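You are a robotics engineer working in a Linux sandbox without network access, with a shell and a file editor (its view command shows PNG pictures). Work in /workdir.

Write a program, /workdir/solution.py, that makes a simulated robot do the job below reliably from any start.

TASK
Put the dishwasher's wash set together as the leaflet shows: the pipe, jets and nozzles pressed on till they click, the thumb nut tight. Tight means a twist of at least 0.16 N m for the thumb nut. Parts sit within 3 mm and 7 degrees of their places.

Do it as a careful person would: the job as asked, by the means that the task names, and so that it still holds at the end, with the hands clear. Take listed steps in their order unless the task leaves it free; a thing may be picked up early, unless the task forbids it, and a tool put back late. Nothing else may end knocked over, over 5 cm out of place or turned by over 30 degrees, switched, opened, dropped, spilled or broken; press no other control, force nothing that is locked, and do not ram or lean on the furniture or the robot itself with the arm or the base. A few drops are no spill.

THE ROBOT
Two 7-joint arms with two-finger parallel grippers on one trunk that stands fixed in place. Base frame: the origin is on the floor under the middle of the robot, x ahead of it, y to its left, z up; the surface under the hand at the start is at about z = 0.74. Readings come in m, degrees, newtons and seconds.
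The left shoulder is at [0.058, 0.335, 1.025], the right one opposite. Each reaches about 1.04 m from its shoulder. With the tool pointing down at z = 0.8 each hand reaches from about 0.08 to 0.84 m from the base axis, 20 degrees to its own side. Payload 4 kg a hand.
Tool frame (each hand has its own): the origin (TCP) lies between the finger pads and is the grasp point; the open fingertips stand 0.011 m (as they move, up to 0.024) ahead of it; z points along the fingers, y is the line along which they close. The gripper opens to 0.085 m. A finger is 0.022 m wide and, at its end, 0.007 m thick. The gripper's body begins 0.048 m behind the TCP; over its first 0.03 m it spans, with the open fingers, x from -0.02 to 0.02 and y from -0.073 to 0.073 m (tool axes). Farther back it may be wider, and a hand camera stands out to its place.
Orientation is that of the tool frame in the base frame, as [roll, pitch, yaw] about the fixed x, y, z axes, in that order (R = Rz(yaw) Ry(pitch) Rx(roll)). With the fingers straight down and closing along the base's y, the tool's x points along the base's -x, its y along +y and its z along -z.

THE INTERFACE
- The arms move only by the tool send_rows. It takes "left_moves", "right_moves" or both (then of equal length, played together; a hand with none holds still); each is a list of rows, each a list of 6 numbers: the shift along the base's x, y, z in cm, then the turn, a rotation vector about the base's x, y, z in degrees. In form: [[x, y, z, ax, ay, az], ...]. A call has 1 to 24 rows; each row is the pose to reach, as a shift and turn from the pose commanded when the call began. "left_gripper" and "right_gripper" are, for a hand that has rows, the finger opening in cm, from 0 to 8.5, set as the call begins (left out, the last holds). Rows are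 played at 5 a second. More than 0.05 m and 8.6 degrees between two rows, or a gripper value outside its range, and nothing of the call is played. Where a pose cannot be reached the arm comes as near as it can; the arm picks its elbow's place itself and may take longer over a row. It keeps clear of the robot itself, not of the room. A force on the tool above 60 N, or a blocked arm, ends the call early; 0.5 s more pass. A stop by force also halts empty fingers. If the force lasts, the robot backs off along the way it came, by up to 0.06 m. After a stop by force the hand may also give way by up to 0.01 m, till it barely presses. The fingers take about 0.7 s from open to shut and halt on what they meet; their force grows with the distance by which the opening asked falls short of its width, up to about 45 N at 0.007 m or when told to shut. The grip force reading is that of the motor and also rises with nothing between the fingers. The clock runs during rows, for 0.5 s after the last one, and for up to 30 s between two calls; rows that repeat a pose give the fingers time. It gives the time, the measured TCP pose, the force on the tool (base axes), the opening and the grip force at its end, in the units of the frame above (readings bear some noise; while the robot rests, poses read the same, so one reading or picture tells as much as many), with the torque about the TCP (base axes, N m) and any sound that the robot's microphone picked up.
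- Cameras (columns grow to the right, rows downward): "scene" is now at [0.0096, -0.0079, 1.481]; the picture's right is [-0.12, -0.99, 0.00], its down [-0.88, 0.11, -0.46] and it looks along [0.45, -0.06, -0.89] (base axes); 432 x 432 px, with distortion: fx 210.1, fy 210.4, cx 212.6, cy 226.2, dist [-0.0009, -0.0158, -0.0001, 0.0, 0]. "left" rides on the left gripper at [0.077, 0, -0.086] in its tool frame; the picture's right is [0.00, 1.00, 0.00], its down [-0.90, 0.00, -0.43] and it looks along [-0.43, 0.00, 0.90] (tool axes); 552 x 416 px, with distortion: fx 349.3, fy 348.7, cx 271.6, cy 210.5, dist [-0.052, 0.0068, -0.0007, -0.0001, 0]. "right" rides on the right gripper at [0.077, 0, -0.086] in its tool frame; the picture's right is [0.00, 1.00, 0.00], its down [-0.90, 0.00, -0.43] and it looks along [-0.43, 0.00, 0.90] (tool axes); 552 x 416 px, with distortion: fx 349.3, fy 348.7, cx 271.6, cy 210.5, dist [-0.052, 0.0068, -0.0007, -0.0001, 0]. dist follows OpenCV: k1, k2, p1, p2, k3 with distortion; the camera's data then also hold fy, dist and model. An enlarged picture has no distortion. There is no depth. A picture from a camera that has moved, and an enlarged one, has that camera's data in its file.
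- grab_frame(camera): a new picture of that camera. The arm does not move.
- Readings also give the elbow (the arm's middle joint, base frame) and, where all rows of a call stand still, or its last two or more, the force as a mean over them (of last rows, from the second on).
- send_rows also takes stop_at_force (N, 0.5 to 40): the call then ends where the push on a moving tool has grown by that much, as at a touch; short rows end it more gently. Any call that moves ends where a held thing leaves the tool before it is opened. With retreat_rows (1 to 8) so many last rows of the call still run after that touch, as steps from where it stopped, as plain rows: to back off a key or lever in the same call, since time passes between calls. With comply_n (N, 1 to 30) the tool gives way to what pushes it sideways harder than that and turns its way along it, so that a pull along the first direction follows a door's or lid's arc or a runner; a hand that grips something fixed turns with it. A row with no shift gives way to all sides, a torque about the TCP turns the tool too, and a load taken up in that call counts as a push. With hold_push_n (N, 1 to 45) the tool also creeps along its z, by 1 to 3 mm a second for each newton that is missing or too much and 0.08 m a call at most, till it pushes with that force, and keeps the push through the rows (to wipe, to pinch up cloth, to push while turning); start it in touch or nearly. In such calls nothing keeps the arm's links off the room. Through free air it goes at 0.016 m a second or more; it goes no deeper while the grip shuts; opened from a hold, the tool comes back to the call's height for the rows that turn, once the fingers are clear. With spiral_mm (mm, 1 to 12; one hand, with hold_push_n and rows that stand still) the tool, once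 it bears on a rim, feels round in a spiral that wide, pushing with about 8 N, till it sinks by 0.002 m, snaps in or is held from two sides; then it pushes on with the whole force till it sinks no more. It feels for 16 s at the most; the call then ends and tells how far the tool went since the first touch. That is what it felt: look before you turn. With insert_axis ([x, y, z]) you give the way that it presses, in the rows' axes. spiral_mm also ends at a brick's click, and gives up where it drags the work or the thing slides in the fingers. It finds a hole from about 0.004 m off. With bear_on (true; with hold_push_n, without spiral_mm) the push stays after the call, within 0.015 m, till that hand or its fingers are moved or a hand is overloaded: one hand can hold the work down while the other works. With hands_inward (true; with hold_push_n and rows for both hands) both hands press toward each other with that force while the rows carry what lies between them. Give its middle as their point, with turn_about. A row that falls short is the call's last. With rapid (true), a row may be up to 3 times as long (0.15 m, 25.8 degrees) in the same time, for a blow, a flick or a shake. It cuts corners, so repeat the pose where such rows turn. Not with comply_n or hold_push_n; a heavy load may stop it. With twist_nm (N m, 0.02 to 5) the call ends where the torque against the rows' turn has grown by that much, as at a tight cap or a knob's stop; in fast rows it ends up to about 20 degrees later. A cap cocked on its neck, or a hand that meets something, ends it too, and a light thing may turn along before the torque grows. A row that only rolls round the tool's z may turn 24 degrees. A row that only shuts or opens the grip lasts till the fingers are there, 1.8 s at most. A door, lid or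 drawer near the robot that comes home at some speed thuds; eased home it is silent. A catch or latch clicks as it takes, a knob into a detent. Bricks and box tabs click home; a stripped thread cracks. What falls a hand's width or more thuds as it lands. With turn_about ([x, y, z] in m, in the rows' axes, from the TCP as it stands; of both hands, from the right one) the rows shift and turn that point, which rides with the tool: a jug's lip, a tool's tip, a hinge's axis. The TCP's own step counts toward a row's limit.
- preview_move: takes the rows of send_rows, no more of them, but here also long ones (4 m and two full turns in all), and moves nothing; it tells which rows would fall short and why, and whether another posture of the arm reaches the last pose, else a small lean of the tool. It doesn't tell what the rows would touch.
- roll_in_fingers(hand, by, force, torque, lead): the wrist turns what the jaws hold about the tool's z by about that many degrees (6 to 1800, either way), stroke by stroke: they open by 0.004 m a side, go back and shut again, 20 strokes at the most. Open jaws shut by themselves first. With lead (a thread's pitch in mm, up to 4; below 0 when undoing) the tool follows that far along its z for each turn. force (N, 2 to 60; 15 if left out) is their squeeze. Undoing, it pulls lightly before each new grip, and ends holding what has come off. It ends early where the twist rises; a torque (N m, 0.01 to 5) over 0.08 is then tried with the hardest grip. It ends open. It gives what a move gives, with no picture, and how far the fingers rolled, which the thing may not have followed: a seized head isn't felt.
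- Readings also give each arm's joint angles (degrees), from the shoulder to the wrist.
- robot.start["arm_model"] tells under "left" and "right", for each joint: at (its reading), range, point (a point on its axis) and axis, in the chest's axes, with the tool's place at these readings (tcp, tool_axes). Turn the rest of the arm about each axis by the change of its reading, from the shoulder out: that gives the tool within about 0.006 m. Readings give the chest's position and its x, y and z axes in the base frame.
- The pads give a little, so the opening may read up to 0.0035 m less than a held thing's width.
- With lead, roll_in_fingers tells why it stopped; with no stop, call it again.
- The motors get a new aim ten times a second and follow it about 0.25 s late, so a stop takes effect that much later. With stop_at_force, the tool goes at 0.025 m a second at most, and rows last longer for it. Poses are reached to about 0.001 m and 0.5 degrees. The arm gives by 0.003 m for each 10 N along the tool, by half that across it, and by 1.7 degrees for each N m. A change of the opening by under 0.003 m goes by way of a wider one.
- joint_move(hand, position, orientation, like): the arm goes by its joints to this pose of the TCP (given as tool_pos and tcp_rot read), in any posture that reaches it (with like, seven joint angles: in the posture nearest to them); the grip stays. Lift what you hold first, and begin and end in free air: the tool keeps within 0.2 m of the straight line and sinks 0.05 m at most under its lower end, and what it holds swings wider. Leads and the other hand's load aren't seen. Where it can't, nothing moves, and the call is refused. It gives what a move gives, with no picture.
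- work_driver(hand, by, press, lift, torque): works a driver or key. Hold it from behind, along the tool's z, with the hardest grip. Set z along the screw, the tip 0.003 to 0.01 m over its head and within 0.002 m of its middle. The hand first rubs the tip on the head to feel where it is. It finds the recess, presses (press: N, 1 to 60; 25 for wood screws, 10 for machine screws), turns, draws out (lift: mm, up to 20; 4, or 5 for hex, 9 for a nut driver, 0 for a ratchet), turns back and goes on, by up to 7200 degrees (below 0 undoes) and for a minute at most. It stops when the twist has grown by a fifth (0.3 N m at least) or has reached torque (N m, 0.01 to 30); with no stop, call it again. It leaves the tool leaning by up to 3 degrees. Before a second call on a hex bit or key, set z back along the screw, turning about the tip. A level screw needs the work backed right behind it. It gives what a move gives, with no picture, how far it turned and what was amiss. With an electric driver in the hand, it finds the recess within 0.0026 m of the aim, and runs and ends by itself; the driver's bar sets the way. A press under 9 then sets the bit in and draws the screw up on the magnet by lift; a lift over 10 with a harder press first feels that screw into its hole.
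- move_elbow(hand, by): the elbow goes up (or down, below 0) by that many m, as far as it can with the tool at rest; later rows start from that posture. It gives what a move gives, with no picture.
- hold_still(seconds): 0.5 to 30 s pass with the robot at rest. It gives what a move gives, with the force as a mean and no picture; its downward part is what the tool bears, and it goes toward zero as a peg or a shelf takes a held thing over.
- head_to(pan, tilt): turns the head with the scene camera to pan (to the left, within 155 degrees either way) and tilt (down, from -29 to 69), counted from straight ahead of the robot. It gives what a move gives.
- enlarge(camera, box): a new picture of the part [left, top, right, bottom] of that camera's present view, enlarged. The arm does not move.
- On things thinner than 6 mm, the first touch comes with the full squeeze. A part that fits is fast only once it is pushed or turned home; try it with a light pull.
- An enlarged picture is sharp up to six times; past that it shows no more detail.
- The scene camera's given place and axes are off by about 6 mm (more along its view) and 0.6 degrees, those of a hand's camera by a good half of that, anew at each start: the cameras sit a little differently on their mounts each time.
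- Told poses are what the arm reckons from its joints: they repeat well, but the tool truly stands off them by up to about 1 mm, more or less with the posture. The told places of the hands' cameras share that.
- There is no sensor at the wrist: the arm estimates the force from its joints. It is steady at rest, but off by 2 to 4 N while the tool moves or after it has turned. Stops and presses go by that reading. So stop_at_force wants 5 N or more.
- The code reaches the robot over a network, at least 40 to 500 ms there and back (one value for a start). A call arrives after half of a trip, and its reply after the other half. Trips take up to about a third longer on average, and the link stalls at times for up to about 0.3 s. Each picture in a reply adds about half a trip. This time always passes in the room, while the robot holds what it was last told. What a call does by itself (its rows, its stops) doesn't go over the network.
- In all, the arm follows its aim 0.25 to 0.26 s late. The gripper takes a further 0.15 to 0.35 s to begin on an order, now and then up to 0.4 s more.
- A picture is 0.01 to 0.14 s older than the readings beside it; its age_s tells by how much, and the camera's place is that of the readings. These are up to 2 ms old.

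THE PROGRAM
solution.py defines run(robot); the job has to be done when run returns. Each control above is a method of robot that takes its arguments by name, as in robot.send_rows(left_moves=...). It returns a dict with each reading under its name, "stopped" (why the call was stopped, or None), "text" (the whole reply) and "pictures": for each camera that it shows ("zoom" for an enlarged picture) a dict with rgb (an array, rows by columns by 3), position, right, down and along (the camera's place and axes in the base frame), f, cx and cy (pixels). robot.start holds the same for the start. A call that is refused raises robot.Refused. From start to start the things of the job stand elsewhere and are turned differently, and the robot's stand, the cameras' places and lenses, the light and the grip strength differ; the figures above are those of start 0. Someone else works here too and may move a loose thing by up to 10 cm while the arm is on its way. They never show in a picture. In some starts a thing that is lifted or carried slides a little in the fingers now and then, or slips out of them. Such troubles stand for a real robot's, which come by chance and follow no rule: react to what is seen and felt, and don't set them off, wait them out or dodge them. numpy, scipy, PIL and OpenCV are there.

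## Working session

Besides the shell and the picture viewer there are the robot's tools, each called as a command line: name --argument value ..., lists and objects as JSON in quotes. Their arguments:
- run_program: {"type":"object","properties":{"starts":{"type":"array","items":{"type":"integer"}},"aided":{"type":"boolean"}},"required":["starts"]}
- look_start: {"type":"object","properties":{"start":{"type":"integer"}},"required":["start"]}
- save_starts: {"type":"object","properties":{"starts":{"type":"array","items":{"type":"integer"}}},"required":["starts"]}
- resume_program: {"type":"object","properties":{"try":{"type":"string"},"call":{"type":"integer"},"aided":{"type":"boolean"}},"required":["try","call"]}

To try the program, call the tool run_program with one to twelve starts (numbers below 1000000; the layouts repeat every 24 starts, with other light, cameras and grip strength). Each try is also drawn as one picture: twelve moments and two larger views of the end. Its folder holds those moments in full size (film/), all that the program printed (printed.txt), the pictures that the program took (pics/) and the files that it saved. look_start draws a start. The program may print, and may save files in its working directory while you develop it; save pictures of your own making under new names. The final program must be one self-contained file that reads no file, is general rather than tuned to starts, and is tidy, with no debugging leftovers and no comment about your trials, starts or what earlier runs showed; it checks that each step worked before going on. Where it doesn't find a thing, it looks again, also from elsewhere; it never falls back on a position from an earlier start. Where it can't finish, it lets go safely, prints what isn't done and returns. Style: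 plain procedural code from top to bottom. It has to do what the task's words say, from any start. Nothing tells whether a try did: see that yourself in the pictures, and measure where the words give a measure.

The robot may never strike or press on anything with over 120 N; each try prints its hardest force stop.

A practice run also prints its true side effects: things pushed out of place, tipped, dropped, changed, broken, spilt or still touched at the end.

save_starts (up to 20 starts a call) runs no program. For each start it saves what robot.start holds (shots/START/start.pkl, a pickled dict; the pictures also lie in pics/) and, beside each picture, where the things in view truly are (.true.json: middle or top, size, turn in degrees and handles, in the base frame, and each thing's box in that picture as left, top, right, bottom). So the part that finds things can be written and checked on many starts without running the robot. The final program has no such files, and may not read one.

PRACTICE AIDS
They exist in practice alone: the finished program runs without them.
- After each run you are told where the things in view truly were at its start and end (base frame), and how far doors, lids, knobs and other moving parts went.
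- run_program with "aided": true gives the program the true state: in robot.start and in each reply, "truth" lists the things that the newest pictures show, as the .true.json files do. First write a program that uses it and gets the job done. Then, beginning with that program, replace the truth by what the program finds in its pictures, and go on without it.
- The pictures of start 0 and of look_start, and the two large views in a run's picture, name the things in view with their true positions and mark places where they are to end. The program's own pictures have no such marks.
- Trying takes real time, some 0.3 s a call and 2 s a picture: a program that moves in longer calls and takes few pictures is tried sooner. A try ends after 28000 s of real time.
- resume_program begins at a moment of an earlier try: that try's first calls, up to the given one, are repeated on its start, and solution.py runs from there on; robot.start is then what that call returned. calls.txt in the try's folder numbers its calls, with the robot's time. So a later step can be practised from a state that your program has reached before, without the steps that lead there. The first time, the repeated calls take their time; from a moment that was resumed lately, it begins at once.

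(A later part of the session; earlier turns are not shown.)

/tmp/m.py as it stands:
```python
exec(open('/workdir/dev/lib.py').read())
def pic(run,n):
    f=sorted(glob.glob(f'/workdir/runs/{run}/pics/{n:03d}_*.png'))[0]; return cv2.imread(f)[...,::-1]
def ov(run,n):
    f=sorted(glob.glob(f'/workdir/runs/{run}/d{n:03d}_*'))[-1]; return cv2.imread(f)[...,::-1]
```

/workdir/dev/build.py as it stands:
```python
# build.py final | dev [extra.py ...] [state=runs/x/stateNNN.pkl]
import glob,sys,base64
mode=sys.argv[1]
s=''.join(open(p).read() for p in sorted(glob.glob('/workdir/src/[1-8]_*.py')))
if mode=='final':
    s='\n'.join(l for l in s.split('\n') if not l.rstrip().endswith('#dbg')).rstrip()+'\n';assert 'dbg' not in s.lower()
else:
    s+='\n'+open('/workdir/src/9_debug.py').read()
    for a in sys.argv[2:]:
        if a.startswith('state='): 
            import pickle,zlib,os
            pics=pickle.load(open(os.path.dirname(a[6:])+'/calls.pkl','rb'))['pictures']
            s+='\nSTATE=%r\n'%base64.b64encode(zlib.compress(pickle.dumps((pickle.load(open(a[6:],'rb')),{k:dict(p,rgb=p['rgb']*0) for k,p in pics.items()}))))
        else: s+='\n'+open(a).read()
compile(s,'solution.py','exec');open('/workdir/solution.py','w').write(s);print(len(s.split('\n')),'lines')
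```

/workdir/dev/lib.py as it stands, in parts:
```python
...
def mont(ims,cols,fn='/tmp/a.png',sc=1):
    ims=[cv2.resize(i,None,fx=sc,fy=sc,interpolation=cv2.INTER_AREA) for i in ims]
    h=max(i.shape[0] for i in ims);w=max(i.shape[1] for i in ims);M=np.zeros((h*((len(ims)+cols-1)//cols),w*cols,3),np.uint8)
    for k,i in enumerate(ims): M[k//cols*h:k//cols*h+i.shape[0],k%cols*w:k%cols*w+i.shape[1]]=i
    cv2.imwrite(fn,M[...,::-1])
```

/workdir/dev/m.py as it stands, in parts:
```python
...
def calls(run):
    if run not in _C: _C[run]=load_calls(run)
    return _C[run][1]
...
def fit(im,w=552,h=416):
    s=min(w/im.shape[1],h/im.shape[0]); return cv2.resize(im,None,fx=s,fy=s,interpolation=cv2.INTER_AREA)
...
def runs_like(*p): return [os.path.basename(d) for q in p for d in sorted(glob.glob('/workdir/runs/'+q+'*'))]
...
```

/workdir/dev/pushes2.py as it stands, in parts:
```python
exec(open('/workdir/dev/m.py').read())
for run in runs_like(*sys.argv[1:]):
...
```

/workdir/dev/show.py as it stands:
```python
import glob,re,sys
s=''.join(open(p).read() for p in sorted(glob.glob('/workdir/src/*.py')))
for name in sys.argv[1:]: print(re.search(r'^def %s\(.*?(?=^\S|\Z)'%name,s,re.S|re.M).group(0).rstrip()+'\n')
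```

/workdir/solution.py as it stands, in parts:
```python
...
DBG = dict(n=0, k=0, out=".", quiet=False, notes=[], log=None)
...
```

run_program --starts '[130,119]'

```text
start 130: the program ran to its end; ended at 906 s after 432 calls; force stops 0; side effects: none; picture: runs/051_start130/film.png
truly, at the start (base frame, m): sump plate middle [0.485, -0.452, 0.844], turned 49.0 degrees; filter basket middle [0.641, -0.539, 0.768], turned 38.0 degrees; filter basket middle [0.126, -0.861, 0.768], turned -74.0 degrees; bearing ring middle [0.851, -0.28, 0.745], turned -53.0 degrees; wash arm middle [0.669, -0.315, 0.752], turned -40.0 degrees; spacer middle [0.949, -0.266, 0.752], turned -40.0 degrees; rinse arm middle [0.449, -0.7, 0.75], turned -136.0 degrees; overflow pipe middle [0.242, -0.646, 0.771], turned 16.0 degrees; wash jet middle [0.823, -0.101, 0.748], turned -90.0 degrees; wash jet middle [0.686, -0.196, 0.748], turned -130.0 degrees; wash jet middle [0.656, -0.124, 0.748], turned 113.0 degrees; rinse nozzle middle [0.368, -0.653, 0.748], turned -121.0 degrees; rinse nozzle middle [0.473, -0.739, 0.748], turned -90.0 degrees; rinse nozzle middle [0.32, -0.433, 0.748], turned 139.0 degrees; thumb nut middle [0.314, -0.605, 0.748], turned -30.0 degrees; leaflet middle [0.765, -0.651, 0.873], turned -138.0 degrees
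truly, at the end (base frame, m): sump plate middle [0.485, -0.452, 0.844], turned 49.0 degrees; filter basket middle [0.443, -0.561, 0.782], turned 49.0 degrees; filter basket middle [0.587, -0.395, 0.782], turned 49.0 degrees; wash arm middle [0.47, -0.439, 0.88], turned 48.0 degrees; spacer middle [0.47, -0.439, 0.904], turned -10.0 degrees; rinse arm middle [0.47, -0.439, 0.926], turned -41.0 degrees; overflow pipe middle [0.529, -0.49, 0.821], turned 50.0 degrees; wash jet middle [0.553, -0.345, 0.893], turned -71.0 degrees; wash jet middle [0.513, -0.39, 0.893], turned -140.0 degrees; wash jet middle [0.387, -0.532, 0.893], turned 117.0 degrees; wash jet middle [0.427, -0.487, 0.893], turned -98.0 degrees; rinse nozzle middle [0.426, -0.401, 0.939], turned -29.0 degrees; rinse nozzle middle [0.554, -0.512, 0.939], turned 164.0 degrees; rinse nozzle middle [0.513, -0.477, 0.939], turned 116.0 degrees; thumb nut middle [0.47, -0.439, 0.943], turned -3.0 degrees
The wash set is assembled.

start 119: the program ran to its end; ended at 915 s after 408 calls; force stops 0; side effects: none; picture: runs/051_start119/film.png
truly, at the start (base frame, m): sump plate middle [0.522, 0.015, 0.844], turned -92.0 degrees; filter basket middle [0.667, 0.388, 0.768], turned 173.0 degrees; filter basket middle [0.867, -0.298, 0.768], turned -158.0 degrees; bearing ring middle [0.537, 0.48, 0.745], turned -139.0 degrees; wash arm middle [0.648, 0.268, 0.752], turned -10.0 degrees; spacer middle [0.609, 0.472, 0.752], turned -77.0 degrees; rinse arm middle [0.608, -0.204, 0.75], turned -4.0 degrees; overflow pipe middle [0.846, -0.138, 0.771], turned 167.0 degrees; wash jet middle [0.418, 0.244, 0.748], turned 10.0 degrees; wash jet middle [0.683, 0.045, 0.748], turned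 -112.0 degrees; wash jet middle [0.725, 0.357, 0.748], turned -88.0 degrees; wash jet middle [0.691, 0.145, 0.748], turned 148.0 degrees; rinse nozzle middle [0.698, -0.027, 0.748], turned 34.0 degrees; rinse nozzle middle [0.724, -0.488, 0.748], turned 110.0 degrees; rinse nozzle middle [0.697, -0.331, 0.748], turned -120.0 degrees; thumb nut middle [0.463, -0.303, 0.748], turned -48.0 degrees
truly, at the end (base frame, m): sump plate middle [0.522, 0.015, 0.844], turned -92.0 degrees; filter basket middle [0.485, 0.126, 0.782], turned 88.0 degrees; filter basket middle [0.477, -0.095, 0.782], turned -92.0 degrees; wash arm middle [0.541, 0.014, 0.88], turned -92.0 degrees; spacer middle [0.541, 0.014, 0.904], turned -144.0 degrees; rinse arm middle [0.541, 0.014, 0.926], turned 178.0 degrees; overflow pipe middle [0.464, 0.017, 0.821], turned 134.0 degrees; wash jet middle [0.539, -0.051, 0.893], turned -22.0 degrees; wash jet middle [0.546, 0.139, 0.893], turned -120.0 degrees; wash jet middle [0.537, -0.111, 0.893], turned -60.0 degrees; rinse nozzle middle [0.483, 0.016, 0.939], turned 93.0 degrees; rinse nozzle middle [0.599, 0.012, 0.939], turned -71.0 degrees; thumb nut middle [0.542, 0.014, 0.943], turned -20.0 degrees
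The wash set is assembled.
```

```bash
cd /workdir && python dev/events.py 051 && python dev/build.py final && cp solution.py data/final_a.py && grep -c "dbg\|DBG" solution.py; grep -n "open(\|pickle\|import " solution.py; awk 'length>120' solution.py | wc -l; python - <<'E'
import ast,builtins,re
s=open('/workdir/solution.py').read();t=ast.parse(s)
top=[n.name for n in t.body if isinstance(n,ast.FunctionDef)]+[x.id for n in t.body if isinstance(n,ast.Assign) for tt in n.targets for x in ast.walk(tt) if isinstance(x,ast.Name)]
print('unused',[n for n in top if len(re.findall(r'\b'+n+r'\b',s))<2])
g={};exec(compile(s,'s','exec'),g)
import dis,types
def walk(c):
    for i in dis.get_instructions(c):
        if i.opname=='LOAD_GLOBAL' and i.argval not in g and not hasattr(builtins,i.argval):print('undefined',c.co_name,i.argval)
    for k in c.co_consts:
        if isinstance(k,types.CodeType):walk(k)
walk(compile(s,'s','exec'))
E
```

```text
start119 jet1:insp.99 jet3:relay noz3:miss tign:2/-7
start130 bas0:search rin0:empty rin0:search noz2:miss noz2:insp.96 noz3:relay noz3:missx3 tign:2/-7
2351 lines
0
11:from itertools import islice, product
13:import cv2
14:import numpy as np
15:from scipy import ndimage
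16:from scipy.spatial.distance import cdist
17:from scipy.spatial.transform import Rotation
0
unused []
```

run_program --starts '[132,133,134,135,136,137,138,139,140,141,142,143]'

```text
start 132: the program ran to its end; ended at 830 s after 428 calls; force stops 0; side effects: none; picture: runs/052_start132/film.png
truly, at the start (base frame, m): sump plate middle [0.669, -0.032, 0.844], turned -82.0 degrees; filter basket middle [0.505, 0.401, 0.768], turned 152.0 degrees; filter basket middle [0.467, -0.38, 0.768], turned -64.0 degrees; bearing ring middle [0.675, 0.412, 0.745], turned 32.0 degrees; wash arm middle [0.476, 0.177, 0.752], turned 83.0 degrees; spacer middle [0.74, 0.249, 0.752], turned -56.0 degrees; rinse arm middle [0.563, -0.272, 0.75], turned 1.0 degrees; overflow pipe middle [0.675, -0.372, 0.771], turned 125.0 degrees; wash jet middle [0.521, -0.105, 0.748], turned 171.0 degrees; wash jet middle [0.449, -0.074, 0.748], turned -138.0 degrees; wash jet middle [0.622, 0.206, 0.748], turned -22.0 degrees; wash jet middle [0.709, 0.352, 0.748], turned 27.0 degrees; rinse nozzle middle [0.864, -0.22, 0.748], turned -50.0 degrees; rinse nozzle middle [0.595, -0.459, 0.748], turned -96.0 degrees; rinse nozzle middle [0.459, -0.12, 0.748], turned -32.0 degrees; thumb nut middle [0.583, -0.39, 0.748], turned 90.0 degrees
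truly, at the end (base frame, m): sump plate middle [0.669, -0.032, 0.844], turned -82.0 degrees; filter basket middle [0.614, 0.071, 0.782], turned 98.0 degrees; filter basket middle [0.644, -0.146, 0.782], turned -82.0 degrees; wash arm middle [0.688, -0.03, 0.88], turned 98.0 degrees; rinse arm middle [0.689, -0.03, 0.926], turned 9.0 degrees; overflow pipe middle [0.611, -0.04, 0.821], turned -172.0 degrees; wash jet middle [0.697, -0.094, 0.893], turned -122.0 degrees; wash jet middle [0.706, -0.154, 0.893], turned -145.0 degrees; wash jet middle [0.679, 0.034, 0.893], turned 29.0 degrees; wash jet middle [0.671, 0.094, 0.893], turned -8.0 degrees; rinse nozzle middle [0.746, -0.021, 0.939], turned -40.0 degrees; rinse nozzle middle [0.578, -0.047, 0.939], turned -66.0 degrees; rinse nozzle middle [0.8, -0.013, 0.939], turned -116.0 degrees; rinse nozzle middle [0.631, -0.039, 0.939], turned -22.0 degrees; thumb nut middle [0.688, -0.03, 0.943], turned -164.0 degrees
The wash set is assembled.

start 133: the program ran to its end; ended at 887 s after 399 calls; force stops 0; side effects: none; picture: runs/052_start133/film.png
truly, at the start (base frame, m): sump plate middle [0.54, -0.04, 0.844], turned -90.0 degrees; filter basket middle [0.691, -0.051, 0.768], turned 107.0 degrees; filter basket middle [0.764, -0.211, 0.768], turned -23.0 degrees; bearing ring middle [0.54, 0.381, 0.745], turned 17.0 degrees; wash arm middle [0.522, 0.227, 0.752], turned 12.0 degrees; spacer middle [0.396, 0.096, 0.752], turned -144.0 degrees; rinse arm middle [0.57, -0.26, 0.75], turned -2.0 degrees; overflow pipe middle [0.492, -0.512, 0.771], turned 36.0 degrees; wash jet middle [0.479, 0.328, 0.748], turned -97.0 degrees; wash jet middle [0.653, 0.346, 0.748], turned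 24.0 degrees; wash jet middle [0.58, 0.445, 0.748], turned 80.0 degrees; wash jet middle [0.816, 0.044, 0.748], turned -86.0 degrees; rinse nozzle middle [0.674, -0.129, 0.748], turned 154.0 degrees; rinse nozzle middle [0.563, -0.37, 0.748], turned 46.0 degrees; rinse nozzle middle [0.414, -0.413, 0.748], turned -174.0 degrees; rinse nozzle middle [0.831, -0.416, 0.748], turned -172.0 degrees
truly, at the end (base frame, m): sump plate middle [0.54, -0.04, 0.844], turned -90.0 degrees; filter basket middle [0.501, 0.07, 0.782], turned -90.0 degrees; filter basket middle [0.5, -0.15, 0.782], turned 91.0 degrees; wash arm middle [0.56, -0.04, 0.88], turned -90.0 degrees; spacer middle [0.56, -0.04, 0.904], turned -174.0 degrees; rinse arm middle [0.56, -0.04, 0.926], turned 179.0 degrees; overflow pipe middle [0.482, -0.04, 0.821], turned 101.0 degrees; wash jet middle [0.56, -0.105, 0.893], turned -83.0 degrees; wash jet middle [0.56, 0.085, 0.893], turned -7.0 degrees; wash jet middle [0.56, -0.165, 0.893], turned 52.0 degrees; wash jet middle [0.56, 0.025, 0.893], turned -132.0 degrees; rinse nozzle middle [0.502, -0.039, 0.939], turned 169.0 degrees; rinse nozzle middle [0.619, -0.041, 0.939], turned 74.0 degrees; rinse nozzle middle [0.448, -0.039, 0.939], turned -131.0 degrees; thumb nut middle [0.56, -0.04, 0.943], turned 22.0 degrees
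The wash set is assembled.

start 134: the program ran to its end; ended at 792 s after 399 calls; force stops 0; side effects: none; picture: runs/052_start134/film.png
truly, at the start (base frame, m): sump plate middle [0.652, 0.004, 0.844], turned 93.0 degrees; filter basket middle [0.754, 0.491, 0.768], turned -3.0 degrees; filter basket middle [0.522, -0.303, 0.768], turned 86.0 degrees; bearing ring middle [0.879, 0.245, 0.745], turned -79.0 degrees; wash arm middle [0.634, 0.295, 0.752], turned 1.0 degrees; spacer middle [0.58, 0.394, 0.752], turned -29.0 degrees; rinse arm middle [0.82, 0.053, 0.75], turned -88.0 degrees; overflow pipe middle [0.693, -0.355, 0.771], turned -37.0 degrees; wash jet middle [0.552, 0.447, 0.748], turned -27.0 degrees; wash jet middle [0.724, 0.361, 0.748], turned 60.0 degrees; wash jet middle [0.568, 0.492, 0.748], turned -133.0 degrees; wash jet middle [0.518, 0.501, 0.748], turned 177.0 degrees; rinse nozzle middle [0.523, -0.203, 0.748], turned -43.0 degrees; rinse nozzle middle [0.582, -0.314, 0.748], turned -130.0 degrees; rinse nozzle middle [0.602, -0.257, 0.748], turned 57.0 degrees; rinse nozzle middle [0.651, -0.22, 0.748], turned -76.0 degrees
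truly, at the end (base frame, m): sump plate middle [0.652, 0.004, 0.844], turned 93.0 degrees; filter basket middle [0.686, 0.116, 0.782], turned -87.0 degrees; filter basket middle [0.698, -0.104, 0.782], turned 93.0 degrees; wash arm middle [0.633, 0.003, 0.88], turned -87.0 degrees; spacer middle [0.633, 0.003, 0.904], turned -29.0 degrees; rinse arm middle [0.632, 0.003, 0.926], turned 3.0 degrees; overflow pipe middle [0.71, 0.007, 0.821], turned 11.0 degrees; wash jet middle [0.63, 0.068, 0.893], turned -53.0 degrees; wash jet middle [0.636, -0.062, 0.893], turned 50.0 degrees; wash jet middle [0.639, -0.122, 0.893], turned -129.0 degrees; wash jet middle [0.627, 0.128, 0.893], turned 135.0 degrees; rinse nozzle middle [0.574, 0.0, 0.939], turned -26.0 degrees; rinse nozzle middle [0.521, -0.003, 0.94], turned -111.0 degrees; rinse nozzle middle [0.744, 0.009, 0.939], turned -2.0 degrees; rinse nozzle middle [0.69, 0.006, 0.939], turned -119.0 degrees; thumb nut middle [0.632, 0.003, 0.943], turned 87.0 degrees
The wash set is assembled.

start 135: the program ran to its end; ended at 841 s after 383 calls; force stops 0; side effects: none; picture: runs/052_start135/film.png
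truly, at the start (base frame, m): sump plate middle [0.498, -0.035, 0.844], turned -93.0 degrees; filter basket middle [0.581, 0.419, 0.768], turned -5.0 degrees; filter basket middle [0.487, -0.497, 0.768], turned -26.0 degrees; bearing ring middle [0.458, 0.534, 0.745], turned 63.0 degrees; wash arm middle [0.628, 0.226, 0.752], turned -163.0 degrees; spacer middle [0.35, 0.397, 0.752], turned -102.0 degrees; rinse arm middle [0.669, -0.122, 0.75], turned 97.0 degrees; overflow pipe middle [0.566, -0.499, 0.771], turned -96.0 degrees; wash jet middle [0.336, 0.09, 0.748], turned 72.0 degrees; wash jet middle [0.71, 0.382, 0.748], turned -143.0 degrees; wash jet middle [0.517, 0.385, 0.748], turned 108.0 degrees; wash jet middle [0.366, 0.195, 0.748], turned 55.0 degrees; rinse nozzle middle [0.748, -0.309, 0.748], turned -66.0 degrees; rinse nozzle middle [0.529, -0.375, 0.748], turned 86.0 degrees; rinse nozzle middle [0.471, -0.249, 0.748], turned 3.0 degrees; rinse nozzle middle [0.352, -0.254, 0.748], turned -155.0 degrees
truly, at the end (base frame, m): sump plate middle [0.498, -0.035, 0.844], turned -93.0 degrees; filter basket middle [0.463, 0.077, 0.782], turned -93.0 degrees; filter basket middle [0.451, -0.143, 0.782], turned 87.0 degrees; wash arm middle [0.518, -0.036, 0.88], turned 86.0 degrees; spacer middle [0.518, -0.036, 0.904], turned -148.0 degrees; rinse arm middle [0.518, -0.036, 0.926], turned -3.0 degrees; overflow pipe middle [0.44, -0.032, 0.821], turned -9.0 degrees; wash jet middle [0.522, 0.029, 0.893], turned 82.0 degrees; wash jet middle [0.51, -0.161, 0.893], turned 167.0 degrees; wash jet middle [0.525, 0.089, 0.893], turned 75.0 degrees; wash jet middle [0.514, -0.101, 0.893], turned 21.0 degrees; rinse nozzle middle [0.46, -0.032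, 0.939], turned 59.0 degrees; rinse nozzle middle [0.576, -0.039, 0.939], turned -129.0 degrees; thumb nut middle [0.518, -0.036, 0.943], turned -147.0 degrees
The wash set is assembled.

start 136: the program ran to its end; ended at 802 s after 393 calls; force stops 0; side effects: none; picture: runs/052_start136/film.png
truly, at the start (base frame, m): sump plate middle [0.432, -0.082, 0.844], turned -93.0 degrees; filter basket middle [0.688, 0.284, 0.768], turned 25.0 degrees; filter basket middle [0.707, -0.409, 0.768], turned -169.0 degrees; bearing ring middle [0.42, 0.437, 0.745], turned 82.0 degrees; wash arm middle [0.594, 0.164, 0.752], turned 0.0 degrees; spacer middle [0.505, 0.355, 0.752], turned 142.0 degrees; rinse arm middle [0.755, -0.195, 0.75], turned -20.0 degrees; overflow pipe middle [0.512, -0.445, 0.771], turned -19.0 degrees; wash jet middle [0.617, 0.213, 0.748], turned 69.0 degrees; wash jet middle [0.602, 0.281, 0.748], turned 133.0 degrees; wash jet middle [0.557, 0.349, 0.748], turned 10.0 degrees; wash jet middle [0.572, -0.03, 0.748], turned 52.0 degrees; rinse nozzle middle [0.351, -0.474, 0.748], turned 80.0 degrees; rinse nozzle middle [0.375, -0.292, 0.748], turned 81.0 degrees; rinse nozzle middle [0.546, -0.588, 0.748], turned -85.0 degrees; rinse nozzle middle [0.46, -0.332, 0.748], turned -91.0 degrees
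truly, at the end (base frame, m): sump plate middle [0.432, -0.082, 0.844], turned -93.0 degrees; filter basket middle [0.398, 0.03, 0.782], turned -93.0 degrees; filter basket middle [0.386, -0.19, 0.782], turned -93.0 degrees; wash arm middle [0.452, -0.083, 0.88], turned -93.0 degrees; spacer middle [0.452, -0.083, 0.904], turned 94.0 degrees; rinse arm middle [0.452, -0.083, 0.926], turned -3.0 degrees; overflow pipe middle [0.374, -0.078, 0.821], turned 67.0 degrees; wash jet middle [0.449, -0.148, 0.893], turned 36.0 degrees; wash jet middle [0.459, 0.042, 0.893], turned 99.0 degrees; wash jet middle [0.446, -0.208, 0.893], turned -83.0 degrees; wash jet middle [0.456, -0.018, 0.893], turned -11.0 degrees; rinse nozzle middle [0.34, -0.076, 0.939], turned 153.0 degrees; rinse nozzle middle [0.394, -0.079, 0.939], turned 151.0 degrees; rinse nozzle middle [0.51, -0.086, 0.939], turned -65.0 degrees; thumb nut middle [0.452, -0.083, 0.943], turned 67.0 degrees
The wash set is assembled.

start 137: the program ran to its end; ended at 747 s after 375 calls; force stops 0; side effects: none; picture: runs/052_start137/film.png
truly, at the start (base frame, m): sump plate middle [0.434, 0.417, 0.844], turned -24.0 degrees; filter basket middle [0.454, 0.114, 0.768], turned 144.0 degrees; bearing ring middle [0.516, 0.816, 0.745], turned 139.0 degrees; wash arm middle [0.382, 0.63, 0.752], turned 0.0 degrees; spacer middle [0.616, 0.695, 0.752], turned 40.0 degrees; rinse arm middle [0.454, 0.203, 0.75], turned 7.0 degrees; overflow pipe middle [0.328, 0.084, 0.771], turned -174.0 degrees; wash jet middle [0.526, 0.71, 0.748], turned -161.0 degrees; wash jet middle [0.624, 0.637, 0.748], turned -72.0 degrees; wash jet middle [0.346, 0.871, 0.748], turned -88.0 degrees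; wash jet middle [0.414, 0.725, 0.748], turned 141.0 degrees; rinse nozzle middle [0.431, 0.026, 0.748], turned -119.0 degrees; rinse nozzle middle [0.28, 0.19, 0.748], turned 94.0 degrees; rinse nozzle middle [0.285, 0.133, 0.748], turned -81.0 degrees; rinse nozzle middle [0.471, -0.03, 0.748], turned 79.0 degrees; thumb nut middle [0.341, -0.021, 0.748], turned 71.0 degrees
truly, at the end (base frame, m): sump plate middle [0.434, 0.417, 0.844], turned -24.0 degrees; filter basket middle [0.316, 0.426, 0.782], turned -24.0 degrees; filter basket middle [0.516, 0.335, 0.782], turned 155.0 degrees; wash arm middle [0.442, 0.435, 0.88], turned -24.0 degrees; spacer middle [0.442, 0.435, 0.904], turned 17.0 degrees; rinse arm middle [0.442, 0.435, 0.926], turned 65.0 degrees; overflow pipe middle [0.41, 0.364, 0.821], turned -123.0 degrees; wash jet middle [0.328, 0.487, 0.893], turned -170.0 degrees; wash jet middle [0.501, 0.408, 0.893], turned -81.0 degrees; wash jet middle [0.555, 0.383, 0.893], turned -141.0 degrees; wash jet middle [0.383, 0.462, 0.893], turned 117.0 degrees; rinse nozzle middle [0.395, 0.333, 0.939], turned -83.0 degrees; rinse nozzle middle [0.418, 0.382, 0.939], turned -171.0 degrees; rinse nozzle middle [0.466, 0.487, 0.939], turned -14.0 degrees; rinse nozzle middle [0.489, 0.536, 0.939], turned 145.0 degrees; thumb nut middle [0.442, 0.435, 0.943], turned 136.0 degrees
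The wash set is assembled.

start 138: the program ran to its end; ended at 979 s after 483 calls; force stops 0; side effects: none; picture: runs/052_start138/film.png
truly, at the start (base frame, m): sump plate middle [0.653, 0.022, 0.844], turned -87.0 degrees; filter basket middle [0.798, 0.448, 0.768], turned 28.0 degrees; filter basket middle [0.659, -0.3, 0.768], turned 3.0 degrees; bearing ring middle [0.609, 0.439, 0.745], turned 52.0 degrees; wash arm middle [0.655, 0.316, 0.752], turned -5.0 degrees; spacer middle [0.843, 0.212, 0.752], turned 108.0 degrees; rinse arm middle [0.507, -0.172, 0.75], turned -85.0 degrees; overflow pipe middle [0.769, -0.28, 0.771], turned 132.0 degrees; wash jet middle [0.481, 0.164, 0.748], turned 38.0 degrees; wash jet middle [0.666, 0.533, 0.748], turned -137.0 degrees; wash jet middle [0.552, 0.518, 0.748], turned -165.0 degrees; wash jet middle [0.705, 0.396, 0.748], turned -17.0 degrees; rinse nozzle middle [0.502, -0.369, 0.748], turned 52.0 degrees; rinse nozzle middle [0.679, -0.391, 0.748], turned -97.0 degrees; rinse nozzle middle [0.606, -0.216, 0.748], turned -128.0 degrees; rinse nozzle middle [0.824, -0.133, 0.748], turned 61.0 degrees
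truly, at the end (base frame, m): sump plate middle [0.653, 0.022, 0.844], turned -87.0 degrees; filter basket middle [0.608, 0.13, 0.782], turned -87.0 degrees; filter basket middle [0.619, -0.09, 0.782], turned 93.0 degrees; wash arm middle [0.673, 0.023, 0.88], turned -88.0 degrees; rinse arm middle [0.673, 0.023, 0.926], turned 2.0 degrees; overflow pipe middle [0.595, 0.019, 0.821], turned 164.0 degrees; wash jet middle [0.671, 0.088, 0.893], turned 39.0 degrees; wash jet middle [0.678, -0.102, 0.893], turned 44.0 degrees; wash jet middle [0.669, 0.148, 0.893], turned 138.0 degrees; wash jet middle [0.676, -0.042, 0.893], turned 5.0 degrees; rinse nozzle middle [0.615, 0.021, 0.939], turned -172.0 degrees; rinse nozzle middle [0.731, 0.025, 0.939], turned 78.0 degrees; thumb nut middle [0.673, 0.023, 0.943], turned 25.0 degrees
The wash set is assembled.

start 139: the program ran to its end; ended at 772 s after 388 calls; force stops 0; side effects: none; picture: runs/052_start139/film.png
truly, at the start (base frame, m): sump plate middle [0.579, 0.047, 0.844], turned -97.0 degrees; filter basket middle [0.439, 0.309, 0.768], turned -10.0 degrees; filter basket middle [0.467, -0.245, 0.768], turned -149.0 degrees; bearing ring middle [0.59, 0.327, 0.745], turned 83.0 degrees; wash arm middle [0.801, 0.277, 0.752], turned 92.0 degrees; spacer middle [0.451, 0.405, 0.752], turned -151.0 degrees; rinse arm middle [0.701, -0.471, 0.75], turned 61.0 degrees; overflow pipe middle [0.752, -0.261, 0.771], turned 180.0 degrees; wash jet middle [0.821, 0.093, 0.748], turned 178.0 degrees; wash jet middle [0.528, 0.445, 0.748], turned -10.0 degrees; wash jet middle [0.431, 0.223, 0.748], turned 173.0 degrees; wash jet middle [0.744, 0.179, 0.748], turned 113.0 degrees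; rinse nozzle middle [0.594, -0.205, 0.748], turned -14.0 degrees; rinse nozzle middle [0.532, -0.216, 0.748], turned -48.0 degrees; rinse nozzle middle [0.483, -0.424, 0.748], turned -4.0 degrees; rinse nozzle middle [0.549, -0.374, 0.748], turned -73.0 degrees
truly, at the end (base frame, m): sump plate middle [0.579, 0.047, 0.844], turned -97.0 degrees; filter basket middle [0.552, 0.162, 0.782], turned -97.0 degrees; filter basket middle [0.526, -0.058, 0.782], turned -97.0 degrees; wash arm middle [0.598, 0.045, 0.88], turned 83.0 degrees; spacer middle [0.598, 0.044, 0.904], turned -168.0 degrees; rinse arm middle [0.598, 0.045, 0.926], turned -7.0 degrees; overflow pipe middle [0.521, 0.054, 0.821], turned -157.0 degrees; wash jet middle [0.591, -0.02, 0.893], turned -129.0 degrees; wash jet middle [0.584, -0.08, 0.893], turned -3.0 degrees; wash jet middle [0.613, 0.169, 0.893], turned 168.0 degrees; wash jet middle [0.606, 0.109, 0.893], turned 46.0 degrees; rinse nozzle middle [0.54, 0.051, 0.939], turned 27.0 degrees; rinse nozzle middle [0.656, 0.038, 0.939], turned -8.0 degrees; rinse nozzle middle [0.709, 0.032, 0.939], turned -179.0 degrees; rinse nozzle middle [0.487, 0.058, 0.938], turned -20.0 degrees; thumb nut middle [0.598, 0.045, 0.943], turned -86.0 degrees
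The wash set is assembled.

start 140: the program ran to its end; ended at 871 s after 438 calls; force stops 0; side effects: none; picture: runs/052_start140/film.png
truly, at the start (base frame, m): sump plate middle [0.69, 0.045, 0.844], turned -89.0 degrees; filter basket middle [0.522, 0.159, 0.768], turned 55.0 degrees; filter basket middle [0.735, -0.177, 0.768], turned -138.0 degrees; bearing ring middle [0.659, 0.317, 0.745], turned 129.0 degrees; wash arm middle [0.678, 0.427, 0.752], turned -5.0 degrees; spacer middle [0.761, 0.292, 0.752], turned 137.0 degrees; rinse arm middle [0.766, -0.262, 0.75], turned -1.0 degrees; overflow pipe middle [0.717, -0.334, 0.771], turned 128.0 degrees; wash jet middle [0.55, 0.312, 0.748], turned 116.0 degrees; wash jet middle [0.498, 0.405, 0.748], turned -25.0 degrees; wash jet middle [0.479, -0.06, 0.748], turned -22.0 degrees; wash jet middle [0.486, 0.323, 0.748], turned -154.0 degrees; rinse nozzle middle [0.695, -0.531, 0.748], turned -136.0 degrees; rinse nozzle middle [0.503, -0.287, 0.748], turned -83.0 degrees; rinse nozzle middle [0.58, -0.345, 0.748], turned 145.0 degrees; thumb nut middle [0.843, -0.151, 0.748], turned -40.0 degrees
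truly, at the end (base frame, m): sump plate middle [0.69, 0.045, 0.844], turned -89.0 degrees; filter basket middle [0.648, 0.154, 0.782], turned 91.0 degrees; filter basket middle [0.651, -0.066, 0.782], turned -89.0 degrees; wash arm middle [0.71, 0.045, 0.88], turned -90.0 degrees; rinse arm middle [0.709, 0.045, 0.926], turned 1.0 degrees; overflow pipe middle [0.632, 0.044, 0.821], turned 159.0 degrees; wash jet middle [0.709, 0.11, 0.893], turned 116.0 degrees; wash jet middle [0.711, -0.08, 0.893], turned 6.0 degrees; wash jet middle [0.71, -0.02, 0.893], turned -67.0 degrees; wash jet middle [0.709, 0.17, 0.893], turned -169.0 degrees; rinse nozzle middle [0.821, 0.046, 0.939], turned -165.0 degrees; rinse nozzle middle [0.767, 0.045, 0.939], turned 166.0 degrees; rinse nozzle middle [0.651, 0.044, 0.939], turned -38.0 degrees; rinse nozzle middle [0.597, 0.043, 0.938], turned 179.0 degrees; thumb nut middle [0.71, 0.045, 0.943], turned -24.0 degrees
The wash set is assembled.

start 141: the program ran to its end; ended at 709 s after 368 calls; force stops 0; side effects: none; picture: runs/052_start141/film.png
truly, at the start (base frame, m): sump plate middle [0.477, -0.004, 0.844], turned -95.0 degrees; filter basket middle [0.59, 0.338, 0.768], turned -106.0 degrees; filter basket middle [0.333, -0.253, 0.768], turned 19.0 degrees; bearing ring middle [0.459, 0.364, 0.745], turned -95.0 degrees; wash arm middle [0.322, 0.045, 0.752], turned 89.0 degrees; spacer middle [0.661, 0.137, 0.752], turned 145.0 degrees; rinse arm middle [0.526, -0.224, 0.75], turned -1.0 degrees; overflow pipe middle [0.64, -0.313, 0.771], turned -63.0 degrees; wash jet middle [0.442, 0.282, 0.748], turned -61.0 degrees; wash jet middle [0.419, 0.427, 0.748], turned -138.0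 degrees; wash jet middle [0.425, 0.226, 0.748], turned 128.0 degrees; wash jet middle [0.698, 0.189, 0.748], turned 24.0 degrees; rinse nozzle middle [0.67, -0.161, 0.748], turned 101.0 degrees; rinse nozzle middle [0.327, -0.187, 0.748], turned 116.0 degrees; rinse nozzle middle [0.423, -0.387, 0.748], turned 37.0 degrees; rinse nozzle middle [0.556, -0.41, 0.748], turned 54.0 degrees
truly, at the end (base frame, m): sump plate middle [0.477, -0.004, 0.844], turned -95.0 degrees; filter basket middle [0.447, 0.11, 0.782], turned 84.0 degrees; filter basket middle [0.426, -0.11, 0.782], turned 85.0 degrees; wash arm middle [0.497, -0.006, 0.88], turned 85.0 degrees; spacer middle [0.497, -0.006, 0.904], turned 125.0 degrees; rinse arm middle [0.496, -0.006, 0.926], turned -5.0 degrees; overflow pipe middle [0.419, 0.002, 0.821], turned -23.0 degrees; wash jet middle [0.508, 0.119, 0.893], turned -83.0 degrees; wash jet middle [0.485, -0.13, 0.893], turned 171.0 degrees; wash jet middle [0.503, 0.059, 0.893], turned 107.0 degrees; wash jet middle [0.491, -0.071, 0.893], turned 3.0 degrees; rinse nozzle middle [0.554, -0.011, 0.939], turned 126.0 degrees; rinse nozzle middle [0.439, -0.001, 0.939], turned 116.0 degrees; rinse nozzle middle [0.385, 0.004, 0.939], turned 90.0 degrees; thumb nut middle [0.497, -0.006, 0.943], turned 16.0 degrees
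The wash set is assembled.

start 142: the program ran to its end; ended at 770 s after 376 calls; force stops 0; side effects: none; picture: runs/052_start142/film.png
truly, at the start (base frame, m): sump plate middle [0.364, -0.333, 0.844], turned -177.0 degrees; filter basket middle [0.595, 0.068, 0.768], turned -136.0 degrees; filter basket middle [0.578, -0.61, 0.768], turned -74.0 degrees; bearing ring middle [0.314, -0.053, 0.745], turned -55.0 degrees; wash arm middle [0.4, -0.152, 0.752], turned -178.0 degrees; spacer middle [0.58, -0.282, 0.752], turned -53.0 degrees; rinse arm middle [0.387, -0.638, 0.75], turned 82.0 degrees; overflow pipe middle [0.482, -0.483, 0.771], turned -168.0 degrees; wash jet middle [0.468, -0.091, 0.748], turned 91.0 degrees; wash jet middle [0.483, -0.048, 0.748], turned -93.0 degrees; wash jet middle [0.305, 0.083, 0.748], turned 173.0 degrees; rinse nozzle middle [0.59, -0.762, 0.748], turned 110.0 degrees; rinse nozzle middle [0.533, -0.535, 0.748], turned 107.0 degrees; rinse nozzle middle [0.309, -0.477, 0.748], turned -14.0 degrees; thumb nut middle [0.612, -0.44, 0.748], turned -7.0 degrees; leaflet middle [0.773, -0.308, 0.873], turned -81.0 degrees
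truly, at the end (base frame, m): sump plate middle [0.364, -0.333, 0.844], turned -177.0 degrees; filter basket middle [0.252, -0.3, 0.782], turned -177.0 degrees; filter basket middle [0.471, -0.287, 0.782], turned 3.0 degrees; wash arm middle [0.365, -0.353, 0.88], turned -177.0 degrees; spacer middle [0.365, -0.353, 0.904], turned -49.0 degrees; rinse arm middle [0.365, -0.353, 0.926], turned 93.0 degrees; overflow pipe middle [0.361, -0.275, 0.821], turned -136.0 degrees; wash jet middle [0.43, -0.349, 0.893], turned 63.0 degrees; wash jet middle [0.3, -0.356, 0.893], turned -38.0 degrees; wash jet middle [0.24, -0.359, 0.893], turned 116.0 degrees; rinse nozzle middle [0.368, -0.411, 0.938], turned 111.0 degrees; rinse nozzle middle [0.362, -0.295, 0.939], turned 17.0 degrees; thumb nut middle [0.365, -0.353, 0.943], turned -50.0 degrees
The wash set is assembled.

start 143: the program ran to its end; ended at 799 s after 381 calls; force stops 0; side effects: none; picture: runs/052_start143/film.png
truly, at the start (base frame, m): sump plate middle [0.522, 0.015, 0.844], turned -92.0 degrees; filter basket middle [0.667, 0.388, 0.768], turned 173.0 degrees; filter basket middle [0.867, -0.298, 0.768], turned -158.0 degrees; bearing ring middle [0.537, 0.48, 0.745], turned -139.0 degrees; wash arm middle [0.648, 0.268, 0.752], turned -10.0 degrees; spacer middle [0.609, 0.472, 0.752], turned -77.0 degrees; rinse arm middle [0.608, -0.204, 0.75], turned -4.0 degrees; overflow pipe middle [0.846, -0.138, 0.771], turned 167.0 degrees; wash jet middle [0.418, 0.244, 0.748], turned 10.0 degrees; wash jet middle [0.683, 0.045, 0.748], turned -112.0 degrees; wash jet middle [0.725, 0.357, 0.748], turned -88.0 degrees; wash jet middle [0.691, 0.145, 0.748], turned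 148.0 degrees; rinse nozzle middle [0.698, -0.027, 0.748], turned 34.0 degrees; rinse nozzle middle [0.724, -0.488, 0.748], turned 110.0 degrees; rinse nozzle middle [0.697, -0.331, 0.748], turned -120.0 degrees; thumb nut middle [0.463, -0.303, 0.748], turned -48.0 degrees
truly, at the end (base frame, m): sump plate middle [0.522, 0.015, 0.844], turned -92.0 degrees; filter basket middle [0.486, 0.126, 0.782], turned 87.0 degrees; filter basket middle [0.477, -0.094, 0.782], turned -92.0 degrees; wash arm middle [0.541, 0.014, 0.88], turned -92.0 degrees; spacer middle [0.541, 0.014, 0.904], turned -129.0 degrees; rinse arm middle [0.541, 0.014, 0.926], turned 179.0 degrees; overflow pipe middle [0.464, 0.017, 0.821], turned 125.0 degrees; wash jet middle [0.545, 0.139, 0.893], turned -6.0 degrees; wash jet middle [0.543, 0.079, 0.893], turned -160.0 degrees; wash jet middle [0.537, -0.111, 0.893], turned -119.0 degrees; wash jet middle [0.539, -0.051, 0.893], turned 100.0 degrees; rinse nozzle middle [0.483, 0.015, 0.939], turned 87.0 degrees; rinse nozzle middle [0.429, 0.016, 0.939], turned 128.0 degrees; rinse nozzle middle [0.599, 0.013, 0.939], turned -74.0 degrees; thumb nut middle [0.542, 0.014, 0.943], turned -21.0 degrees
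The wash set is assembled.
```

```bash
cd /workdir && ls runs/052_start134 runs/052_start134/film; ls runs/052_start134/pics | tail -8; ls runs/052_start134/pics | wc -l; head -5 runs/052_start134/calls.txt; cut -d' ' -f4- runs/052_start138/calls.txt | sort | uniq -c; python dev/show.py push_home put_on leave_seated sits_well
```

```text
runs/052_start134:
calls.txt
film
film.png
pics
printed.txt
solution.py

runs/052_start134/film:
00_0s.png
01_16s.png
02_62s.png
03_93s.png
04_139s.png
05_180s.png
06_255s.png
07_321s.png
08_450s.png
09_559s.png
10_727s.png
11_792s.png
424_zoom.json
424_zoom.png
428_right.json
428_right.png
438_left.json
438_left.png
446_left.json
446_left.png
238
1 0.1 s grab_frame
2 5.8 s head_to
3 10.5 s send_rows
4 15.4 s send_rows
5 15.5 s grab_frame
    100 enlarge
     48 grab_frame
      1 head_to
      2 hold_still
    332 send_rows
def push_home(hand, kind, goal, drop, attempt):
    """Lower the held part into its seat, feeling round if it lands on a rim; tells whether it went in."""
    clicks, entry = PARTS[kind].get("clicks"), PARTS[kind]["entry"] * MM

    def went_in(reply):
        dbg("pushed", (reading(hand, "tool_pos") - goal[:3]) * 1000, "drop", drop * 1000, reply.get("heard"))  #dbg
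        if clicks:
            return any(sound in str(reply.get("heard")) for sound in ("snap", "click"))
        return height_above(hand, goal) < drop + max(0.003, entry / 4)

    above, bottom = raised(goal, entry + 0.008), raised(goal, -0.032 if clicks else drop - 0.001)
    way = [*straight(aim_of(hand), above), above, *straight(above, bottom)]
    if went_in(send(hand, way, stop_at_force=13 + attempt if clicks else 9)):
        return True
    if kind in CARRIER or reading(hand, "finger_gap") < 0.003:
        return False
    return went_in(send(hand, [aim_of(hand)] * 2, hold_push_n=14 if clicks else 9, spiral_mm=3, insert_axis=[0, 0, -1]))

def put_on(plan, load, index):
    """Carry the part to its seat and push it home; the hand keeps hold of it."""
    hand, kind, rise, looked = plan["hand"], load["kind"], plan["target"]["rise"], False
    give = 0.9 if kind == "nozzle" else 0  # The rinse arm tips under the push, which moves its stud outward.
    for attempt, outward in enumerate(give + np.array([0, 0, -0.9, 0.6, 0, -1.8, 0.9])):
        hover = raised(pose_for(load, seat_of(hand, kind, index), plan["put"]), rise)
        if kind in CARRIER:
            hover[:3] -= toward(hover[3]) * (0.002 + rise * np.tan(np.radians(max(0, hover[4]))))
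        if not (carry(hand, load, hover) and measure_held(hand, load)):
            return False
        if lean_of(tool_frame(plan["put"]) @ load["hold"]) > 8:
            return False
        if kind in CARRIER:
            seat = measure_stud(hand, load, index)
            if seat is None and not looked:
                looked = look_at_arms(hand, [CARRIER[kind]], load)
                continue
            seat, looked = seat_of(hand, kind, index) if seat is None else seat, False
        else:
            plate = measure_plate(hand, load)
            if plate is None:
                world["plate_for"].clear()
                return False
            seat = plate @ np.linalg.inv(on_plate(hand)) @ seat_of(hand, kind, index)
        goal = pose_for(load, seat @ frame(((-1, 1)[index % 2] * outward * MM, 0, 0)), hover)
        if push_home(hand, kind, goal, plan["drop"], attempt):
            return True
        glide(hand, raised(aim_of(hand), hover[2] - aim_of(hand)[2]))
    world["setbacks"].append((hand, plan["put"]))
    return False

def leave_seated(plan, load, index):
    """Let go of the part and tell whether it sits in its seat; one that hangs on its way down is pushed on."""
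    hand, kind = plan["hand"], load["kind"]
    home = pose_for(load, seat_of(hand, kind, index), aim_of(hand))
    if kind in CARRIER:
        glide(hand, raised(aim_of(hand), home[2] - aim_of(hand)[2]))
    for pushes_left in (2, 1, 0):
        let_go(hand, load["width"], max(0.05, plan["target"]["rise"]) - height_above(hand, home))
        offset = measure_seated(hand, kind, index)
        if PARTS[kind].get("clicks"):
            return True
        if offset is None or offset[2, 3] < 0.004 or not pushes_left:
            break
        if grip_at(hand, raised(home, max(offset[2, 3], plan["drop"])), load["width"]):
            send(hand, [aim_of(hand)] * 2, hold_push_n=9, spiral_mm=2, insert_axis=[0, 0, -1])
    return sits_well(hand, kind, index, offset)

def sits_well(hand, kind, index, offset):
    """Whether a part that shows at this offset from its seat can stay so; otherwise it counts as loose."""
    if offset is None:
        return False
    if offset[2, 3] < 0.004 and abs(wrap(heading(offset[:, 0]), 180)) < 3.5 and not PARTS[kind].get("clicks"):
        return True
    remember(kind, seat_of(hand, kind, index) @ offset, inspected=True)
    return False
```

```bash
cd /workdir && cat > /tmp/t.py <<'E'
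exec(open('/workdir/dev/m.py').read())
ims=[]
for run in runs_like('052'):
    fs=sorted(glob.glob(f'runs/{run}/pics/*.png'),key=lambda f:int(os.path.basename(f).split('_')[0]))
    f=[f for f in fs if 'zoom' not in f][-1]
    im=cv2.imread(f)[...,::-1].copy();cv2.putText(im,run[-3:],(5,30),0,1,(255,255,0),2);ims.append(fit(im,480,362))
    c=open(f'runs/{run}/calls.txt').read().splitlines()
    print(run,'holds',[l.split()[0] for l in c if 'hold_still' in l],'scene',[os.path.basename(f)[:3] for f in fs if 'scene' in f],open(f'runs/{run}/printed.txt').read().strip())
mont(ims,4)
E
python /tmp/t.py; grep -n "hold_still" solution.py
```

```text
052_start132 holds [] scene ['000', '001', '007'] The wash set is assembled.
052_start133 holds ['101'] scene ['000', '001', '007'] The wash set is assembled.
052_start134 holds [] scene ['000', '001', '007'] The wash set is assembled.
052_start135 holds [] scene ['000', '001', '006', '205'] The wash set is assembled.
052_start136 holds [] scene ['000', '001', '010'] The wash set is assembled.
052_start137 holds [] scene ['000', '001', '007'] The wash set is assembled.
052_start138 holds ['117', '142'] scene ['000', '001', '006'] The wash set is assembled.
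052_start139 holds ['168'] scene ['000', '001', '006'] The wash set is assembled.
052_start140 holds [] scene ['000', '001', '007'] The wash set is assembled.
052_start141 holds [] scene ['000', '001', '007'] The wash set is assembled.
052_start142 holds [] scene ['000', '001', '007'] The wash set is assembled.
052_start143 holds ['190', '244'] scene ['000', '001', '006'] The wash set is assembled.
2301:        command("hold_still", seconds=2)
```

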